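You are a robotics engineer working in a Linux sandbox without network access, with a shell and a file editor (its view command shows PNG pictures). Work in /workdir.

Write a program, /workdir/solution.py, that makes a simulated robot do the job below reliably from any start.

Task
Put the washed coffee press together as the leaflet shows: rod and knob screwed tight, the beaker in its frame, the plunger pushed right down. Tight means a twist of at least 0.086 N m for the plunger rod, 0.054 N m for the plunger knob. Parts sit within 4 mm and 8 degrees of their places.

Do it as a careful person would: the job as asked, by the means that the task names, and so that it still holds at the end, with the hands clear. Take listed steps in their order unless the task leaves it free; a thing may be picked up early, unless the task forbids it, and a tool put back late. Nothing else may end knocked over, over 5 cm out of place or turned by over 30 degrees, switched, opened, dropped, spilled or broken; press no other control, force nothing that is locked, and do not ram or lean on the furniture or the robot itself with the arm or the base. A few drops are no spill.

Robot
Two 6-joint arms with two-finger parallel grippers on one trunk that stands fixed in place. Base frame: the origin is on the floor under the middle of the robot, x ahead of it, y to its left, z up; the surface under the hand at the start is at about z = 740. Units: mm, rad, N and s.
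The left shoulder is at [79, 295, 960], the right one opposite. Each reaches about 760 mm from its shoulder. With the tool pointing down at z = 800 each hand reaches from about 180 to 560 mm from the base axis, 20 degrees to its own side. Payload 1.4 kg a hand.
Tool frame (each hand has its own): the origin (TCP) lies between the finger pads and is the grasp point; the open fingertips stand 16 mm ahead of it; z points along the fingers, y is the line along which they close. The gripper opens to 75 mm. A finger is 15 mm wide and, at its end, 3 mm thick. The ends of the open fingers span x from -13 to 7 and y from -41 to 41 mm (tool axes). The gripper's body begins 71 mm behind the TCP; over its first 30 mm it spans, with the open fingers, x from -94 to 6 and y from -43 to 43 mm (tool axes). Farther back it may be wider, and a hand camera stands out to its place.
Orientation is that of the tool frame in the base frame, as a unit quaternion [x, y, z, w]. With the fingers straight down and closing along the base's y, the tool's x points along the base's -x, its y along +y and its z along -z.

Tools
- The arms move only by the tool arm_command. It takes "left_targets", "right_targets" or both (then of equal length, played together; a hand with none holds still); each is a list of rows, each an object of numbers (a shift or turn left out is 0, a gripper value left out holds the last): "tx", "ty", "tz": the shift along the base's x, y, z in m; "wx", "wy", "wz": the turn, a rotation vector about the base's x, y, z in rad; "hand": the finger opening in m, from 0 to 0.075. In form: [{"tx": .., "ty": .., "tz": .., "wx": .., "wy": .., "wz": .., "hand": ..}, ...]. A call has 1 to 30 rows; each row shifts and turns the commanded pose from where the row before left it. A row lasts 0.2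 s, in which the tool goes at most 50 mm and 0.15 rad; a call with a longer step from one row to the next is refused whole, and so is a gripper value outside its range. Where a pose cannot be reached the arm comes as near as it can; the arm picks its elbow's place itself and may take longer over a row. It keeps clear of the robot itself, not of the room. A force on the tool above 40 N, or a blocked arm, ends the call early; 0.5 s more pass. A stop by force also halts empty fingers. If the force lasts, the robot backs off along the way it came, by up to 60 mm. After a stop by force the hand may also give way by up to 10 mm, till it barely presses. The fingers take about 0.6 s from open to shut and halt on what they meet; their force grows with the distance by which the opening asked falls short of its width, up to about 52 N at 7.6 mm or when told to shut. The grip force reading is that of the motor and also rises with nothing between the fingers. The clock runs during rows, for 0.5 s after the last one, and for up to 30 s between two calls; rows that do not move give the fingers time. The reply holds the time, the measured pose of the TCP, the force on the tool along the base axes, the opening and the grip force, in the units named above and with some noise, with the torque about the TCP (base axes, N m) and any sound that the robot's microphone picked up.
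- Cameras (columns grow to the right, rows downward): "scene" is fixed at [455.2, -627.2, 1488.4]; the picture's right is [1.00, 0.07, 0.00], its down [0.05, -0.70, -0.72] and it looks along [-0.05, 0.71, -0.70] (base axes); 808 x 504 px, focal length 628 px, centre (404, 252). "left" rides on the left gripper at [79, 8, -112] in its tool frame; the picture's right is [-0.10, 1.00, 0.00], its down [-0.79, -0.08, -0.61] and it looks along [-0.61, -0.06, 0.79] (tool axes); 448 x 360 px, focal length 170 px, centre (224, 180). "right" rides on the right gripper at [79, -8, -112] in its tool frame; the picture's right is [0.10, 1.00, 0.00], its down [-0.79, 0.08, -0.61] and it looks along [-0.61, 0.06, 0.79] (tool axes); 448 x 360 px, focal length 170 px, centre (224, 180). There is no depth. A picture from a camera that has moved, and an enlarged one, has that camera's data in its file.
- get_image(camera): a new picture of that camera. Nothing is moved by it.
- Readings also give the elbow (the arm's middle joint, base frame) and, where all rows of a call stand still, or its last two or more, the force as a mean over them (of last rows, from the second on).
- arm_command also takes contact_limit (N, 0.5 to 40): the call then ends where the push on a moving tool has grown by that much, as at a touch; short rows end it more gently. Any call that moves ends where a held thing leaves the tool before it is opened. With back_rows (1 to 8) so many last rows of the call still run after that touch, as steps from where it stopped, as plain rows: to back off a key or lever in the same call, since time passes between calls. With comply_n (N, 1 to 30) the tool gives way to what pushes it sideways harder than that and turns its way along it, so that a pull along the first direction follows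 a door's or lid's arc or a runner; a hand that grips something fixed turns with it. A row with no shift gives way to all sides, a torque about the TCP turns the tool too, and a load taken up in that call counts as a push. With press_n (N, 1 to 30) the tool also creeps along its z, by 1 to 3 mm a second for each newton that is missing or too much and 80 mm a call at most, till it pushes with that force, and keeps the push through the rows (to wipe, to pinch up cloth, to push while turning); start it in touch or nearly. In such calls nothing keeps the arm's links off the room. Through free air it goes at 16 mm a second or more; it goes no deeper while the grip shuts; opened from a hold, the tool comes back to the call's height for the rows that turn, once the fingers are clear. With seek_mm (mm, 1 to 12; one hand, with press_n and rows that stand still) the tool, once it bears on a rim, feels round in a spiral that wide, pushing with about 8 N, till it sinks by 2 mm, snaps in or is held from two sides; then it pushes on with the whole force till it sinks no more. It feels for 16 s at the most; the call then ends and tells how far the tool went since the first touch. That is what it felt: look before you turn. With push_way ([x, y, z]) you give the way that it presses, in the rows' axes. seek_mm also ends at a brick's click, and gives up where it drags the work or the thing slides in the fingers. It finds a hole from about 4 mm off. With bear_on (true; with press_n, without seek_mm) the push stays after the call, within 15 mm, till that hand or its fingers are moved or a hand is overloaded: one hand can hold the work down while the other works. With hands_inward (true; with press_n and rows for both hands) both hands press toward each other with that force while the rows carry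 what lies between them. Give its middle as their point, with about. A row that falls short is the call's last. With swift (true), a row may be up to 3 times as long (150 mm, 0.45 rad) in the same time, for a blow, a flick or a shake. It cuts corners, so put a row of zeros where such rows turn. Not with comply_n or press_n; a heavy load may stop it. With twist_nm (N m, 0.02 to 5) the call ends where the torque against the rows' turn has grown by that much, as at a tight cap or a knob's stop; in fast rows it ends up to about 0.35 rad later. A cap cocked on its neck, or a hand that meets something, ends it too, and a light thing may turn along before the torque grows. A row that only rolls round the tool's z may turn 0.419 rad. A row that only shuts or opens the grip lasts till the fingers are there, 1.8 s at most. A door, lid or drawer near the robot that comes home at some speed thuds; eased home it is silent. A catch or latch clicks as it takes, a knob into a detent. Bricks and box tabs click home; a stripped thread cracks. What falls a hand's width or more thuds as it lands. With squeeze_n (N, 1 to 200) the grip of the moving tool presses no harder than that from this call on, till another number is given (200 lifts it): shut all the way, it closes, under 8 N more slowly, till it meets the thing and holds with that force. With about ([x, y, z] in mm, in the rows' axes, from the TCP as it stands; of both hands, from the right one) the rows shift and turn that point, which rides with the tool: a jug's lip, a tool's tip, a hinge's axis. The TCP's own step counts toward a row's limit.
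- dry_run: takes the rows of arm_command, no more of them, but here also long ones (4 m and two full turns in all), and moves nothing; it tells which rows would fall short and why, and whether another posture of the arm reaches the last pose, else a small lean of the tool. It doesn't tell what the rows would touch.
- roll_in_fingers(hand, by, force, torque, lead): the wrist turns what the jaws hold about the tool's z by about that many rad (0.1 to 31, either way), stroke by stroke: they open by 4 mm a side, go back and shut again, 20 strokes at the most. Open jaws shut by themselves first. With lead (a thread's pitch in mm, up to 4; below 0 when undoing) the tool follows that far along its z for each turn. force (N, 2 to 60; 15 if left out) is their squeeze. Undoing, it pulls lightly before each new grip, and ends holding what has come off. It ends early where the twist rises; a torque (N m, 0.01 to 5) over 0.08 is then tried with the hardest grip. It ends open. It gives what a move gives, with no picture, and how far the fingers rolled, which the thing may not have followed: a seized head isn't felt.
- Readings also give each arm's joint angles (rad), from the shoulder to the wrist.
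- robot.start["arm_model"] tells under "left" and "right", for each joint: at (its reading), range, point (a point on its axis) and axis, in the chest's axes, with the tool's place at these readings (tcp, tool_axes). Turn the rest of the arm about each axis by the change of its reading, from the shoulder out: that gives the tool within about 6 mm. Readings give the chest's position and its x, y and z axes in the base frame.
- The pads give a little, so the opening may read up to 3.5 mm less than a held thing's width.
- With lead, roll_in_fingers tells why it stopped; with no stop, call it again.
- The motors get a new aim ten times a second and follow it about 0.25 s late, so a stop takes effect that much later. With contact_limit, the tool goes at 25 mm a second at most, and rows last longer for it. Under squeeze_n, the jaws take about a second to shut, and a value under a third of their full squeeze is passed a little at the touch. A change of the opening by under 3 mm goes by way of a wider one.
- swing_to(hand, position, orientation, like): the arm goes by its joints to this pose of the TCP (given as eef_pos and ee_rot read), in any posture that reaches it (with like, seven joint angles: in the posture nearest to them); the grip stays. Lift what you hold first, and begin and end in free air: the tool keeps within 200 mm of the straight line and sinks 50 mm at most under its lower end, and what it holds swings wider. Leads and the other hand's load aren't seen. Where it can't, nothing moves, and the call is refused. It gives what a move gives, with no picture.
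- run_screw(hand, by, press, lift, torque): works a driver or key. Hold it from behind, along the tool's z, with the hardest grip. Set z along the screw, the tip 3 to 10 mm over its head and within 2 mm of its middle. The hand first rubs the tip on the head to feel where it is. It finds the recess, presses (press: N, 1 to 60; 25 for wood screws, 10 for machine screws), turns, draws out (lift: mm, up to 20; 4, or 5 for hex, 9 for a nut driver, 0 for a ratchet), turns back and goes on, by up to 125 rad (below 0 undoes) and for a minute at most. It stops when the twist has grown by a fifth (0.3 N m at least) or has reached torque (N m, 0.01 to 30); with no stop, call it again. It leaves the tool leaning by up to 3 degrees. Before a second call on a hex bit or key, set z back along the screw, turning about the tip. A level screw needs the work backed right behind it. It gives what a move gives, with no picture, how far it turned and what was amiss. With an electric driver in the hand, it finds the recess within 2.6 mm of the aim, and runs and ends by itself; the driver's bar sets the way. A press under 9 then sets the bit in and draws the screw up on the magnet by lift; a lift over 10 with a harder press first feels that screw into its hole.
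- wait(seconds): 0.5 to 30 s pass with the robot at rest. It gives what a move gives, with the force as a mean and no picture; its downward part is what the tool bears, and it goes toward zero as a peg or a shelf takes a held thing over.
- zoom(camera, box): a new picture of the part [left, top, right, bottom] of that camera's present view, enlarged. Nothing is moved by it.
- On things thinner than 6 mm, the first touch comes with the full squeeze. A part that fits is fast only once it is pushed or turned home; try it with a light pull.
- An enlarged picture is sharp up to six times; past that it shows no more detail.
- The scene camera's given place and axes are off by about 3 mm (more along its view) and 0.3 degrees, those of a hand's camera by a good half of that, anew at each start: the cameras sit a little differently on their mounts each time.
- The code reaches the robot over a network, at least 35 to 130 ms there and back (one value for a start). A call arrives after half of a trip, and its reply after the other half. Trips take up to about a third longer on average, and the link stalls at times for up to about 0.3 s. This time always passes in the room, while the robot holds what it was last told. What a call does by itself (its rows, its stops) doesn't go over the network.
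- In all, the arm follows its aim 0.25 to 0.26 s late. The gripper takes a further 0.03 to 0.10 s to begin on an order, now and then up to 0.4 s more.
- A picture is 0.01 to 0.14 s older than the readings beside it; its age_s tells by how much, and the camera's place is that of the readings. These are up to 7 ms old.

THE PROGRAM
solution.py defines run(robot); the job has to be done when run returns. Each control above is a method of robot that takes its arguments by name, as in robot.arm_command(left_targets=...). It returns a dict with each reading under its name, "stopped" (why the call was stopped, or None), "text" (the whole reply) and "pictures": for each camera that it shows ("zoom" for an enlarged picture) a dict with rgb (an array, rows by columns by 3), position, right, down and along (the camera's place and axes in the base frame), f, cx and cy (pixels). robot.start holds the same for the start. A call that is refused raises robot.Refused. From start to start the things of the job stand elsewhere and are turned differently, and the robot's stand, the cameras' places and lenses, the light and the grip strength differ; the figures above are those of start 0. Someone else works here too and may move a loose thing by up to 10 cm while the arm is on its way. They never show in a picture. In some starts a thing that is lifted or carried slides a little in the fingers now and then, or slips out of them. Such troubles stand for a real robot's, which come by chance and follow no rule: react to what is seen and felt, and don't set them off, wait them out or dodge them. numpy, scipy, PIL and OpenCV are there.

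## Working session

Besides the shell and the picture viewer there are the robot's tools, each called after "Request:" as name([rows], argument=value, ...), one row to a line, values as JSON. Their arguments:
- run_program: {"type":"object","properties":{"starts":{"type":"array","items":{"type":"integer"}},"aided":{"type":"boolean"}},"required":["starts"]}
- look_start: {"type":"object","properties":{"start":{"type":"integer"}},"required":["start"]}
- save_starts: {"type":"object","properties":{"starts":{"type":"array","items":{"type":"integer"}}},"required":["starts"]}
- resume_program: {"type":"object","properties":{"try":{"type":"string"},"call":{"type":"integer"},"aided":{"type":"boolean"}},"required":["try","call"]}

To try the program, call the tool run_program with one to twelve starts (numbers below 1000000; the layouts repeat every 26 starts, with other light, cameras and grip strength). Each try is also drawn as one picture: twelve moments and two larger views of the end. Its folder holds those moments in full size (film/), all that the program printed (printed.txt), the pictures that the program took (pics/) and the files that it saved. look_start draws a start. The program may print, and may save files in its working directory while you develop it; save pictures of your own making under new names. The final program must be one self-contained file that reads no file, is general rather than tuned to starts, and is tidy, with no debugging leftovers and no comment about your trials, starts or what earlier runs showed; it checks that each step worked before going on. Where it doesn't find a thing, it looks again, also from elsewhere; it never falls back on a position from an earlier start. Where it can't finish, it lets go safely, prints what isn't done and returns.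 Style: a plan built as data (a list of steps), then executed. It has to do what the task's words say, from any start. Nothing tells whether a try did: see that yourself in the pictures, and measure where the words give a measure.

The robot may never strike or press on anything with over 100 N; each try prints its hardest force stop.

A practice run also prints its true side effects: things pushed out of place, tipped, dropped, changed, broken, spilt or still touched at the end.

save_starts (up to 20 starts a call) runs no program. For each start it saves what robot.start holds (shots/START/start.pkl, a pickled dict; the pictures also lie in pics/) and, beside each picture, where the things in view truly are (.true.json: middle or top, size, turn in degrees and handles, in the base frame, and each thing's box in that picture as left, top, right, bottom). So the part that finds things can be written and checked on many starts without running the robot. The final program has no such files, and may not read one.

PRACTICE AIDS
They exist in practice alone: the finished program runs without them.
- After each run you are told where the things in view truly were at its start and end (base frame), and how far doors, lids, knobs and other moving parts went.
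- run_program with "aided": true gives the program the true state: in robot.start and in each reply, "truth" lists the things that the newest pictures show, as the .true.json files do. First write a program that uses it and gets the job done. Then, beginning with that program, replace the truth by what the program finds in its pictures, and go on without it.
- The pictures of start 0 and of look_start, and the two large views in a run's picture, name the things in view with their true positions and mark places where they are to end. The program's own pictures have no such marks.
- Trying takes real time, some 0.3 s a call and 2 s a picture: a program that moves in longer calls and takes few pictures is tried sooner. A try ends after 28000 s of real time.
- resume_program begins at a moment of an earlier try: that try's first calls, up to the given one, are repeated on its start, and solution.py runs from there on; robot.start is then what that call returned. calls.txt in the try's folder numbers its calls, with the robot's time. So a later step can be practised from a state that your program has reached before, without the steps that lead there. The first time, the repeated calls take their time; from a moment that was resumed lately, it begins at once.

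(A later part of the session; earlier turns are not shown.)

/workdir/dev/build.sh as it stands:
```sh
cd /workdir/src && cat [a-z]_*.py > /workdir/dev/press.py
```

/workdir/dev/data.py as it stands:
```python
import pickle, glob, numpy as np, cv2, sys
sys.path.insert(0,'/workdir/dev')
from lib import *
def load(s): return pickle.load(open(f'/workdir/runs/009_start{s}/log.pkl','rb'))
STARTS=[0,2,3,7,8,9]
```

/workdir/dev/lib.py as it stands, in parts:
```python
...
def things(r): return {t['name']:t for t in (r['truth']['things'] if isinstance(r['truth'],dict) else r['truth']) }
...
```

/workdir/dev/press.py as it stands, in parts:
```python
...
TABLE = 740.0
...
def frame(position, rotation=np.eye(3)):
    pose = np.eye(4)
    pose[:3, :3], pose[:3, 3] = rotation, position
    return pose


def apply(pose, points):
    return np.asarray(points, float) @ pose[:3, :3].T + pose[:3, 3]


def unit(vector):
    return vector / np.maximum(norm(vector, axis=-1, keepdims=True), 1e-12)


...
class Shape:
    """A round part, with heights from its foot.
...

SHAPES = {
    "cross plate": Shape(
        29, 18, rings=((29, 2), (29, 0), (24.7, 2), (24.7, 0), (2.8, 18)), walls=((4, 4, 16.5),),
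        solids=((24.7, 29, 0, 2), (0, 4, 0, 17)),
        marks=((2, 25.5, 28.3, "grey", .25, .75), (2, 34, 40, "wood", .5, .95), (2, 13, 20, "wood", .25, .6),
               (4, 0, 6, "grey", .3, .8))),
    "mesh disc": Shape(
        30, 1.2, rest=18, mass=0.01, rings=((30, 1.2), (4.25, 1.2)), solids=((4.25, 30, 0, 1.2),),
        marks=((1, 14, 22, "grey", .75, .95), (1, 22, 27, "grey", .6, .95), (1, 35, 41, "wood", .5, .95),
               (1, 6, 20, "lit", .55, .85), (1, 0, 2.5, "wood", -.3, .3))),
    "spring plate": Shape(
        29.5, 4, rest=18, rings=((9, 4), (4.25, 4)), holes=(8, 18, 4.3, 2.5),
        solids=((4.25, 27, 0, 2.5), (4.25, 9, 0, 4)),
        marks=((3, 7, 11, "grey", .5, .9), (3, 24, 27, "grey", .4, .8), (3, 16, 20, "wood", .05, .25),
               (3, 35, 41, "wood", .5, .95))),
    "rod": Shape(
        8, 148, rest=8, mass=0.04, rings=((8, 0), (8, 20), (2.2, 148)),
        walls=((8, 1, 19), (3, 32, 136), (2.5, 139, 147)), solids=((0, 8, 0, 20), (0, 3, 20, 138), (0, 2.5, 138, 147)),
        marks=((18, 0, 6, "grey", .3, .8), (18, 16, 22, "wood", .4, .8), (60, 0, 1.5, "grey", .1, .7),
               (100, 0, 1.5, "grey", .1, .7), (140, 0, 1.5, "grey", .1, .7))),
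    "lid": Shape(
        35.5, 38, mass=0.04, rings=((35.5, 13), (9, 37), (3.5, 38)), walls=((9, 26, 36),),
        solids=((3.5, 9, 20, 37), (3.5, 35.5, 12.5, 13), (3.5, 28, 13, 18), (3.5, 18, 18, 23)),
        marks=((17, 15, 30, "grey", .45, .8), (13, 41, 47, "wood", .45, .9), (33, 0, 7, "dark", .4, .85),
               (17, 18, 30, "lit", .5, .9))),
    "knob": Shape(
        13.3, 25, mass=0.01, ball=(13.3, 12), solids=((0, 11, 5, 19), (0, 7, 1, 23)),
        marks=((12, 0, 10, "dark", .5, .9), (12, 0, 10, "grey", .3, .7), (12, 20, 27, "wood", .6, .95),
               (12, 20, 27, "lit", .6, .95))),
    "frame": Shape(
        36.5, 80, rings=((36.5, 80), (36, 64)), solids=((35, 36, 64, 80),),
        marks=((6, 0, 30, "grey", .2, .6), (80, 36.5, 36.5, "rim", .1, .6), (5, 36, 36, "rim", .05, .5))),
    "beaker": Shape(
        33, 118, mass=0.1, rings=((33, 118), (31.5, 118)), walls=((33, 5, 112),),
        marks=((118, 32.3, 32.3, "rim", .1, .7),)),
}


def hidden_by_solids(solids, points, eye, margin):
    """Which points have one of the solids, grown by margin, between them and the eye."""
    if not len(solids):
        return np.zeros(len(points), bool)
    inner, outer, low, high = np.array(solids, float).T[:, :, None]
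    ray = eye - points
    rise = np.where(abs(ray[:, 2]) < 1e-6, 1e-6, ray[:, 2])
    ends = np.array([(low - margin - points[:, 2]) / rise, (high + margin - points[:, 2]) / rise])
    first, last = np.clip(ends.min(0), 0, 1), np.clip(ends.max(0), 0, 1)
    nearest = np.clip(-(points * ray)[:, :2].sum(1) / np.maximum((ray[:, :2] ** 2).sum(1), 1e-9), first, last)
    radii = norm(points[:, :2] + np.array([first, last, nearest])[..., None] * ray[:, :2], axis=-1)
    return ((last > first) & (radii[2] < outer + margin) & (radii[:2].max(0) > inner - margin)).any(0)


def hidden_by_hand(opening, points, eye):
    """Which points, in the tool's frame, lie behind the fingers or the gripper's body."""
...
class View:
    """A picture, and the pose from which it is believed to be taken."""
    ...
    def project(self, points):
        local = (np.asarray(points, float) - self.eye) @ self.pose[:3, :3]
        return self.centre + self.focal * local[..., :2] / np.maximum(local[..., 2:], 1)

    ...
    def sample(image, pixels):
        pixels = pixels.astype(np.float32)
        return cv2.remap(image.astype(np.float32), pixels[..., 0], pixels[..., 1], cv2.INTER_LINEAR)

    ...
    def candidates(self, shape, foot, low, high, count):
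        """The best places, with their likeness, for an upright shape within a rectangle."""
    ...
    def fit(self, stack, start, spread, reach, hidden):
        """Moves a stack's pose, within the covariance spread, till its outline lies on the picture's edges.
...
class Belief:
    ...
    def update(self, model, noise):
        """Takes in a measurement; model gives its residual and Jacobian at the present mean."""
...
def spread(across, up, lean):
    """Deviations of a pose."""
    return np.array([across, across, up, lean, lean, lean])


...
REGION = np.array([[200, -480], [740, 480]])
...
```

View /workdir/tmp/a.png

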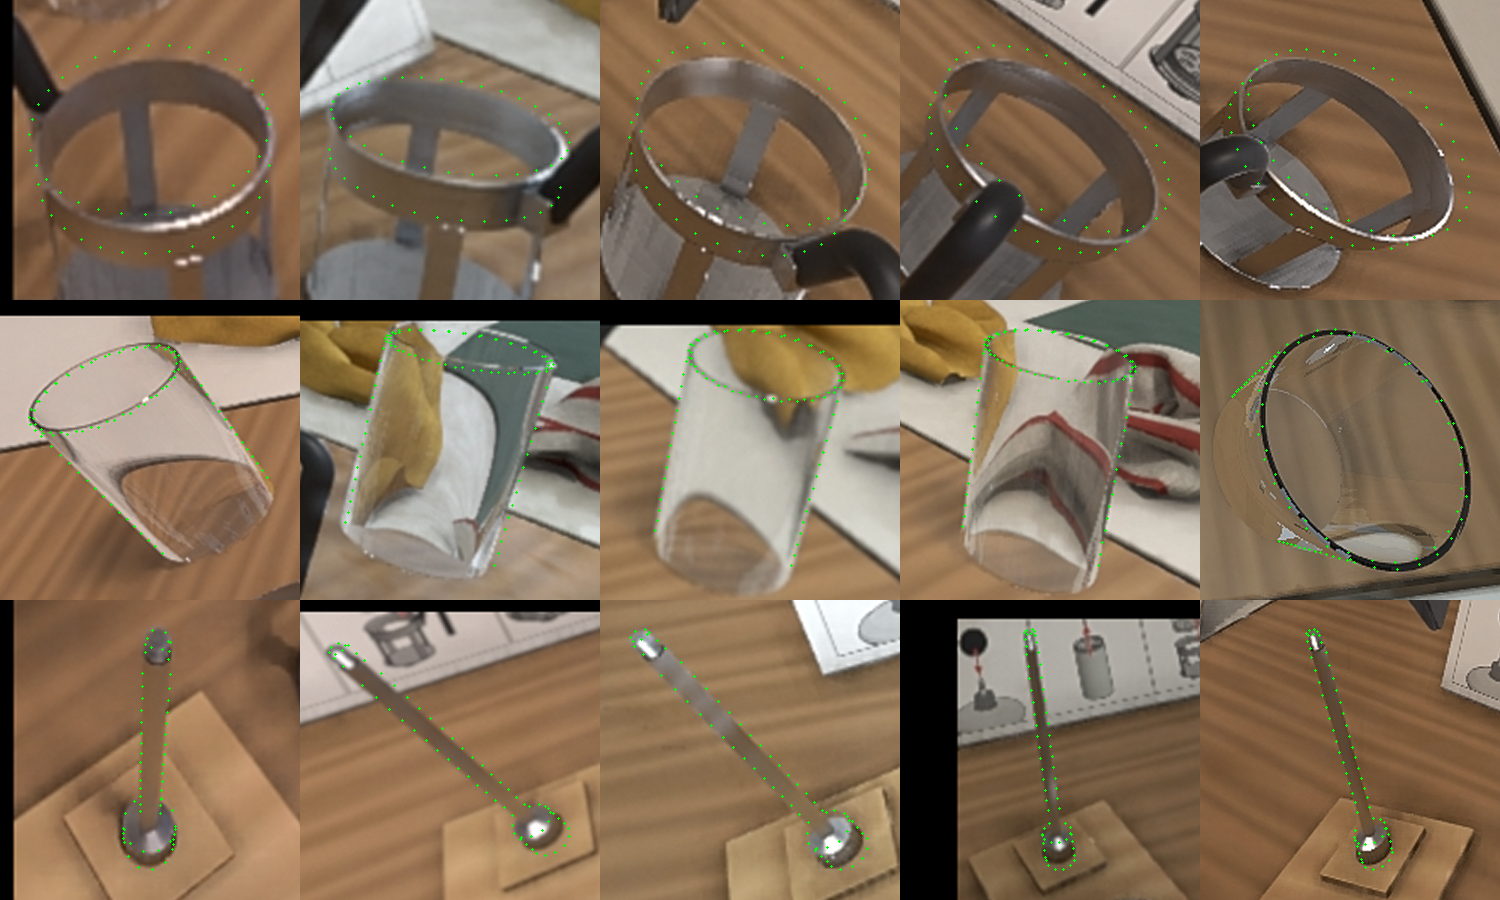

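```bash
cd /workdir/dev; cat > t_hough.py <<'E'
import pickle,sys
import press; from press import *
def hough(items,rs,zs):
    acc=np.zeros((len(zs),len(rs))); cnt=acc.copy()+1e-9; a=np.linspace(0,2*np.pi,72,endpoint=False); d=np.c_[np.cos(a),np.sin(a),0*a]; t=np.cross(Z,d)
    for v,T in items:
        gx=cv2.Sobel(v.colour.astype(np.float32),-1,1,0)/8; gy=cv2.Sobel(v.colour.astype(np.float32),-1,0,1)/8
        for i,z in enumerate(zs):
            P=apply(T,(rs[:,None,None]*d+Z*z).reshape(-1,3)).reshape(len(rs),-1,3); u=v.project(P); n=unit(v.project(P+.1*t@T[:3,:3].T)-u)[...,::-1]*[1,-1]
            g=norm(v.sample(gx,u)*n[...,:1]+v.sample(gy,u)*n[...,1:],axis=2); ins=v.sample(v.inside,u)>.99
            acc[i]+=(g/(g+.04)*ins).sum(1); cnt[i]+=ins.sum(1)
    return acc/cnt
def peaks(H,rs,zs,n=8):
    from scipy.ndimage import maximum_filter
    I=np.argwhere(H==maximum_filter(H,5)); I=sorted(I,key=lambda i:-H[tuple(i)])[:n]
    return [(round(float(rs[j]),1),round(float(zs[i]),1),round(float(H[i,j]),2)) for i,j in I]
if __name__=='__main__':
    out=pickle.load(open('../tmp/calib.pkl','rb'))
    for name,rs,zs in [('frame',np.arange(28,40,.25),np.arange(0,84,.5)),('beaker',np.arange(28,36,.25),np.r_[0:10:.5,110:123:.5]),('rod',np.arange(1,11,.25),np.r_[0:30:.5,130:152:.5]),('lid',np.arange(2,38,.25),np.arange(0,42,.5)),('spring plate',np.arange(2,32,.25),np.arange(-1,7,.25)),('cross plate',np.arange(2,32,.25),np.arange(-1,20,.25)),('mesh disc',np.arange(2,32,.25),np.arange(-1,4,.25))]:
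        items=[]
        for s,(T,th,views) in out.items():
            for w in views:
                if len(w['ok'])<2: continue
                v=View(w['pic'],w['eye'],w['tone']); p=np.array([*T[name][:2],TABLE+SHAPES[name].rest]); u=v.project(p+Z*SHAPES[name].height/2)
                if (u>0).all() and (u<[448,360]).all() and norm(p-v.eye)<(450 if name in('beaker','rod','frame') else 330): items.append((v,frame(p)))
        print(name,len(items),peaks(hough(items,rs,zs),rs,zs))
E
time python3 t_hough.py
```

```text
frame 41 [(36.8, 73.0, 0.79), (36.8, 5.5, 0.74), (34.2, 55.5, 0.67), (30.2, 61.5, 0.64), (29.8, 81.5, 0.51), (36.8, 60.5, 0.5), (28.0, 27.5, 0.42), (28.0, 32.5, 0.42)]
beaker 11 [(32.0, 119.0, 0.78), (33.2, 118.5, 0.77), (32.2, 0.5, 0.57), (34.0, 9.5, 0.53), (28.2, 5.5, 0.48)]
rod 29 [(8.0, 16.0, 0.82), (1.0, 16.0, 0.78), (3.2, 9.5, 0.76), (9.5, 6.5, 0.76), (2.0, 140.0, 0.75), (2.5, 143.5, 0.74), (2.8, 145.5, 0.73), (1.2, 147.5, 0.71)]
lid 2 [(35.5, 13.0, 0.8), (10.8, 24.5, 0.78), (9.5, 36.5, 0.72), (3.2, 37.5, 0.72), (3.5, 30.0, 0.62), (11.8, 39.5, 0.61), (10.8, 34.0, 0.61), (35.8, 0.0, 0.6)]
spring plate 9 [(4.2, 3.8, 0.87), (28.8, 2.5, 0.79), (14.5, 2.2, 0.55), (9.0, 3.8, 0.54), (8.2, 4.5, 0.52), (7.8, -0.8, 0.51), (8.0, 0.2, 0.5), (21.2, 2.0, 0.5)]
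cross plate 8 [(29.0, 1.8, 0.88), (3.0, 18.0, 0.79), (25.0, 1.5, 0.78), (9.2, 1.8, 0.73), (4.2, 15.0, 0.72), (24.8, 8.8, 0.68), (25.0, 8.0, 0.68), (25.2, 7.0, 0.68)]
mesh disc 15 [(30.2, 0.8, 0.88), (4.2, 0.5, 0.86), (11.2, -1.0, 0.53), (18.5, -1.0, 0.52), (9.2, -1.0, 0.51), (12.8, 3.5, 0.51), (20.5, 0.0, 0.5), (13.2, 1.5, 0.5)]
real	0m50.433s
user	0m47.316s
sys	0m0.786s
```

```bash
cd /workdir/src; python3 - <<'E'
s=open('b_shapes.py').read()
a=s.index('SHAPES = {'); b=s.index('def hidden_by_solids')
s=s[:a]+'''SHAPES = {
    "cross plate": Shape(
        29, 18, rings=((29, 1.8), (29, 0), (24.9, 1.8), (24.9, 0), (9.1, 1.8), (3, 18)), walls=((4, 4, 16.5),),
        solids=((24.9, 29, 0, 1.8), (0, 4, 0, 17)),
        marks=((2, 25.5, 28.3, "grey", .25, .75), (2, 34, 40, "wood", .5, .95), (2, 13, 20, "wood", .25, .6),
               (4, 0, 6, "grey", .3, .8))),
    "mesh disc": Shape(
        30, 1, rest=18, mass=0.01, rings=((30.1, 0.8), (4.25, 0.8)), solids=((4.25, 30, 0, 0.8),),
        marks=((1, 14, 22, "grey", .75, .95), (1, 22, 27, "grey", .6, .95), (1, 35, 41, "wood", .5, .95),
               (1, 6, 20, "lit", .55, .85), (1, 0, 2.5, "wood", -.3, .3))),
    "spring plate": Shape(
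        29.5, 4, rest=18, rings=((9, 3.8), (4.25, 3.8), (28.8, 2.5)), holes=(8, 18, 4.3, 2.3),
        solids=((4.25, 28, 0, 2.3), (4.25, 9, 0, 3.8)),
        marks=((3, 7, 11, "grey", .5, .9), (3, 24, 27, "grey", .4, .8), (3, 16, 20, "wood", .05, .25),
               (3, 35, 41, "wood", .5, .95))),
    "rod": Shape(
        8, 148, rest=8, mass=0.04, rings=((8, 0), (8, 16), (3, 139), (2, 148)),
        walls=((8, 1, 15), (3, 26, 137), (2.5, 140, 147)), solids=((0, 8, 0, 16), (0, 3, 16, 139), (0, 2.5, 139, 147.5)),
        marks=((17, 0, 6, "grey", .2, .8), (8, 12, 17, "wood", .5, .9), (16, 8, 8, "rim", .1, .6),
               (145, 0, 2, "grey", .1, .7))),
    "lid": Shape(
        35.5, 38, mass=0.04, rings=((35.5, 13), (9.2, 36.6), (3.4, 37.7)), walls=((9.2, 26, 36),),
        solids=((3.4, 9.2, 20, 36.6), (3.4, 35.5, 12.5, 13), (3.4, 28, 13, 18), (3.4, 18, 18, 23)),
        marks=((17, 15, 30, "grey", .45, .8), (13, 41, 47, "wood", .45, .9), (33, 0, 7, "dark", .4, .85),
               (17, 18, 30, "lit", .5, .9))),
    "knob": Shape(
        13.3, 25, mass=0.01, ball=(13.2, 12), solids=((0, 11, 5, 19), (0, 7, 1, 23)),
        marks=((12, 0, 10, "dark", .5, .9), (12, 0, 10, "grey", .3, .7), (12, 20, 27, "wood", .6, .95),
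               (12, 20, 27, "lit", .6, .95))),
    "frame": Shape(
        37, 73, rings=((36.8, 73), (34.2, 55.5), (36.8, 5.5)), solids=((34.2, 35, 55.5, 72),),
        marks=((6, 0, 30, "grey", .2, .6), (73, 36.8, 36.8, "rim", .1, .6), (5.5, 36.8, 36.8, "rim", .05, .5))),
    "beaker": Shape(
        33, 118.5, mass=0.1, rings=((33.1, 118.4), (31.7, 118.6)), walls=((33, 5, 112),),
        marks=((118.5, 32.3, 32.3, "rim", .1, .7),)),
}


'''+s[b:]
open('b_shapes.py','w').write(s)
E
sh ../dev/build.sh; cd ../dev; cat > t_marks.py <<'E'
import pickle,sys
import press; from press import *
from lib import grid
out=pickle.load(open('../tmp/calib.pkl','rb'))
for name in sys.argv[1:]:
    sh=SHAPES[name]; good=[];bad=[];miss=0
    for s,(T,th,views) in out.items():
        for w in views[::3]:
            if len(w['ok'])<1: continue
            v=View(w['pic'],w['eye'],w['tone']); p=np.array([*T[name][:2],TABLE+sh.rest]); u=v.project([p,p+Z*sh.height])
            hid=lambda P,e:hidden_by_hand(w['hand'][0],apply(inv(w['hand'][1]),P),apply(inv(w['hand'][1]),e))
            vis=(u>10).all() and (u<[438,350]).all() and not hid(np.array([p,p+Z*sh.height]),v.eye).any(); hit=False
            for lk,pl in v.candidates(sh,p[2],*REGION,3):
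                ray=pl+Z*sh.height/2-v.eye; fs=[v.fit([(sh,0)],frame(pl+ray*d),np.diag(spread(20,20,.03)**2),3.5,hid) for d in (0,-.06,.06)]
                f=max(filter(None,fs),key=lambda f:f.quality,default=None)
                if not f: continue
                near=min(T,key=lambda n:norm((T[n]-pl)[:2])); 
                if norm(pl-p)<15: good.append((round(lk,2),round(f.quality,2))); hit=True
                else: bad.append((round(lk*f.quality,2),round(lk,2),round(f.quality,2),near if norm((T[near]-pl)[:2])<40 else '-'))
            miss+=vis and not hit
    print(name,'miss',miss,'good',len(good),np.percentile(good,[5,25,50,90],axis=0).round(2).tolist(),'\n   bad',[tuple(map(str,b)) for b in sorted(bad)[::-1][:5]])
E
time (python3 t_marks.py rod beaker frame lid & python3 t_marks.py "mesh disc" "spring plate" "cross plate" knob; wait)
```

```text
rod miss 0 good 19 [[0.95, 0.5], [0.98, 0.52], [0.99, 0.54], [1.0, 0.62]] 
   bad [('0.23', '0.69', '0.33', 'cross plate'), ('0.23', '0.57', '0.4', '-'), ('0.22', '0.74', '0.29', 'knob'), ('0.21', '0.65', '0.33', '-'), ('0.18', '0.61', '0.3', '-')]
beaker miss 1 good 6 [[0.65, 0.54], [0.81, 0.55], [0.94, 0.6], [1.03, 0.72]] 
   bad [('0.54', '0.99', '0.55', 'frame'), ('0.5', '0.94', '0.53', 'frame'), ('0.49', '1.01', '0.49', 'frame'), ('0.49', '1.01', '0.49', '-'), ('0.49', '1.0', '0.49', '-')]
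frame miss 0 good 31 [[0.74, 0.6], [1.01, 0.65], [1.03, 0.69], [1.04, 0.74]] 
   bad [('0.41', '1.02', '0.4', 'mesh disc'), ('0.35', '0.9', '0.39', 'mesh disc'), ('0.31', '0.97', '0.32', 'mesh disc'), ('0.31', '0.86', '0.36', 'spring plate'), ('0.3', '0.88', '0.34', 'mesh disc')]
lid miss 0 good 26 [[0.78, 0.52], [0.86, 0.62], [0.96, 0.66], [1.02, 0.72]] 
   bad [('0.54', '0.83', '0.65', 'spring plate'), ('0.46', '0.68', '0.67', 'lid'), ('0.43', '0.94', '0.45', 'frame'), ('0.41', '0.57', '0.72', 'lid'), ('0.4', '0.62', '0.65', 'frame')]
mesh disc miss 1 good 24 [[0.67, 0.76], [0.93, 0.77], [1.0, 0.8], [1.03, 0.82]] 
   bad [('0.56', '0.88', '0.63', 'spring plate'), ('0.55', '0.77', '0.71', 'spring plate'), ('0.55', '0.76', '0.73', 'lid'), ('0.54', '0.81', '0.67', 'lid'), ('0.54', '0.8', '0.68', 'lid')]
spring plate miss 0 good 36 [[0.89, 0.54], [0.94, 0.57], [1.0, 0.6], [1.03, 0.63]] 
   bad [('0.42', '0.89', '0.47', 'cross plate'), ('0.41', '0.96', '0.42', 'cross plate'), ('0.38', '0.98', '0.38', 'cross plate'), ('0.37', '0.89', '0.42', 'cross plate'), ('0.36', '0.99', '0.37', 'cross plate')]
cross plate miss 0 good 39 [[0.91, 0.6], [1.01, 0.63], [1.02, 0.65], [1.02, 0.69]] 
   bad [('0.19', '0.59', '0.33', 'spring plate'), ('0.18', '0.66', '0.27', 'frame'), ('0.18', '0.62', '0.3', 'cross plate'), ('0.17', '0.6', '0.29', 'spring plate'), ('0.16', '0.63', '0.25', 'cross plate')]
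knob miss 2 good 25 [[0.69, 0.62], [0.93, 0.66], [0.97, 0.73], [1.0, 0.83]] 
   bad [('0.29', '0.74', '0.39', '-'), ('0.29', '0.69', '0.41', '-'), ('0.28', '0.63', '0.45', '-'), ('0.27', '0.77', '0.35', '-'), ('0.24', '0.82', '0.29', '-')]
real	3m5.339s
user	5m19.283s
sys	0m16.551s
```

```bash
cd /workdir; python3 - <<'E'
import json,glob,numpy as np
for s in range(13):
    th={}
    for f in glob.glob(f'shots/{s}/**/*.true.json',recursive=True):
        d=json.load(open(f)); d=d['things'] if isinstance(d,dict) else d
        for t in d: th[t['name']]=t
    L=th.get('leaflet')
    if not L: print(s,'no leaflet'); continue
    a=np.radians(L['yaw']); n=np.array([-np.sin(a),np.cos(a)]); u=np.array([np.cos(a),np.sin(a)]); c=np.array(L['centre'][:2])
    print(s,L['centre'],L['size'],L['yaw'],' '.join(f"{k.split()[0 if k[0] in 'cms' else 1][:4]} {(c-th[k]['centre'][:2])@n:.0f}/{(c-th[k]['centre'][:2])@u:.0f}" for k in ['plunger rod','glass beaker','press frame','press lid','cross plate','plunger knob']))
    others={k:(v['centre'],v['size']) for k,v in th.items() if v['centre'][2]+v['size'][2]/2>790 and not any(w in k for w in ['plunger','press','glass','leaflet'])}
    if s in(0,5,9): print('    ',others)
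E
```

```text
0 [549.0, 326.0, 873.0] [420.0, 193.0, 265.0] -49.0 rod 223/-49 beak 120/-298 fram 208/-156 lid 415/-326 cros 351/-192 knob 329/-294Traceback (most recent call last):
  File "<stdin>", line 11, in <module>
KeyError: 'size'
```

```bash
cd /workdir; python3 - <<'E'
import json,glob,numpy as np
for s in range(13):
    th={}
    for f in glob.glob(f'shots/{s}/**/*.true.json',recursive=True):
        d=json.load(open(f)); d=d['things'] if isinstance(d,dict) else d
        for t in d: th[t['name']]=t
    L=th.get('leaflet')
    if not L: print(s,'no leaflet'); continue
    a=np.radians(L['yaw']); n=np.array([-np.sin(a),np.cos(a)]); u=np.array([np.cos(a),np.sin(a)]); c=np.array(L['centre'][:2])
    print(s,L['centre'][:2],L['yaw'],' '.join(f"{k.split()[0 if k[0] in 'cms' else 1][:4]} {(c-th[k]['centre'][:2])@n:.0f}/{(c-th[k]['centre'][:2])@u:.0f}" for k in ['plunger rod','glass beaker','press frame','press lid','cross plate'] if k in th))
    if s in(0,5,9): print('    ',{k:v['centre'] for k,v in th.items() if v['centre'][2]>760 and not any(w in k for w in ['plunger','press','glass','leaflet'])})
E
```

```text
0 [549.0, 326.0] -49.0 rod 223/-49 beak 120/-298 fram 208/-156 lid 415/-326 cros 351/-192
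     {}
1 no leaflet
2 no leaflet
3 no leaflet
4 no leaflet
5 no leaflet
6 no leaflet
7 no leaflet
8 no leaflet
9 no leaflet
10 no leaflet
11 no leaflet
12 no leaflet
```

```bash
cd /workdir; python3 - <<'E'
import sys; sys.path.insert(0,'dev')
from data import *
import re
for s in STARTS:
    st,log,shots=load(s); th={}
    for r in [st]+[e['r'] for e in log]+[x.get('r',{}) for x in shots]:
        if r and r.get('truth'): th.update(things(r))
    L=th.get('leaflet')
    if not L: print(s,'none'); continue
    a=np.radians(L['yaw']); n=np.array([-np.sin(a),np.cos(a)]); u=np.array([np.cos(a),np.sin(a)]); c=np.array(L['centre'][:2])
    print(s,L['centre'][:2],L['yaw'],L.get('size'),' '.join(f"{k.split()[0 if k[0] in 'cms' else 1][:4]} {(c-th[k]['centre'][:2])@n:.0f}/{(c-th[k]['centre'][:2])@u:.0f}" for k in ['plunger rod','glass beaker','press frame','press lid','cross plate'] if k in th))
    print('    ',{k:v['centre'] for k,v in th.items() if v['centre'][2]>760 and not any(w in k for w in ['plunger','press','glass','leaflet'])})
E
```

```text
0 [144.0, 738.0] -45.0 [420.0, 193.0, 265.0] rod 231/-611 beak 145/-866 fram 223/-718 lid 441/-874 cros 368/-745
     {}
2 [738.0, -155.0] -83.0 [420.0, 193.0, 265.0] rod 198/200 beak 295/-125 fram 232/0 lid 430/-145 cros 428/38
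     {}
3 [775.0, 10.0] -89.0 [420.0, 193.0, 265.0] rod 189/206 beak 213/-138 fram 297/17 lid 492/-103 cros 420/4
     {}
7 [780.0, 20.0] -85.0 [420.0, 193.0, 265.0] rod 184/239 beak 310/-174 fram 258/-35 lid 443/1 cros 243/60
     {}
8 [852.0, 48.0] -101.0 [420.0, 193.0, 265.0] rod 270/130 beak 319/-315 fram 220/-188 lid 251/-68 cros 402/-107
     {}
9 [740.0, -98.0] -95.0 [420.0, 193.0, 265.0] rod 224/140 beak 414/-212 fram 264/-175 lid 358/-23 cros 244/6
     {}
```

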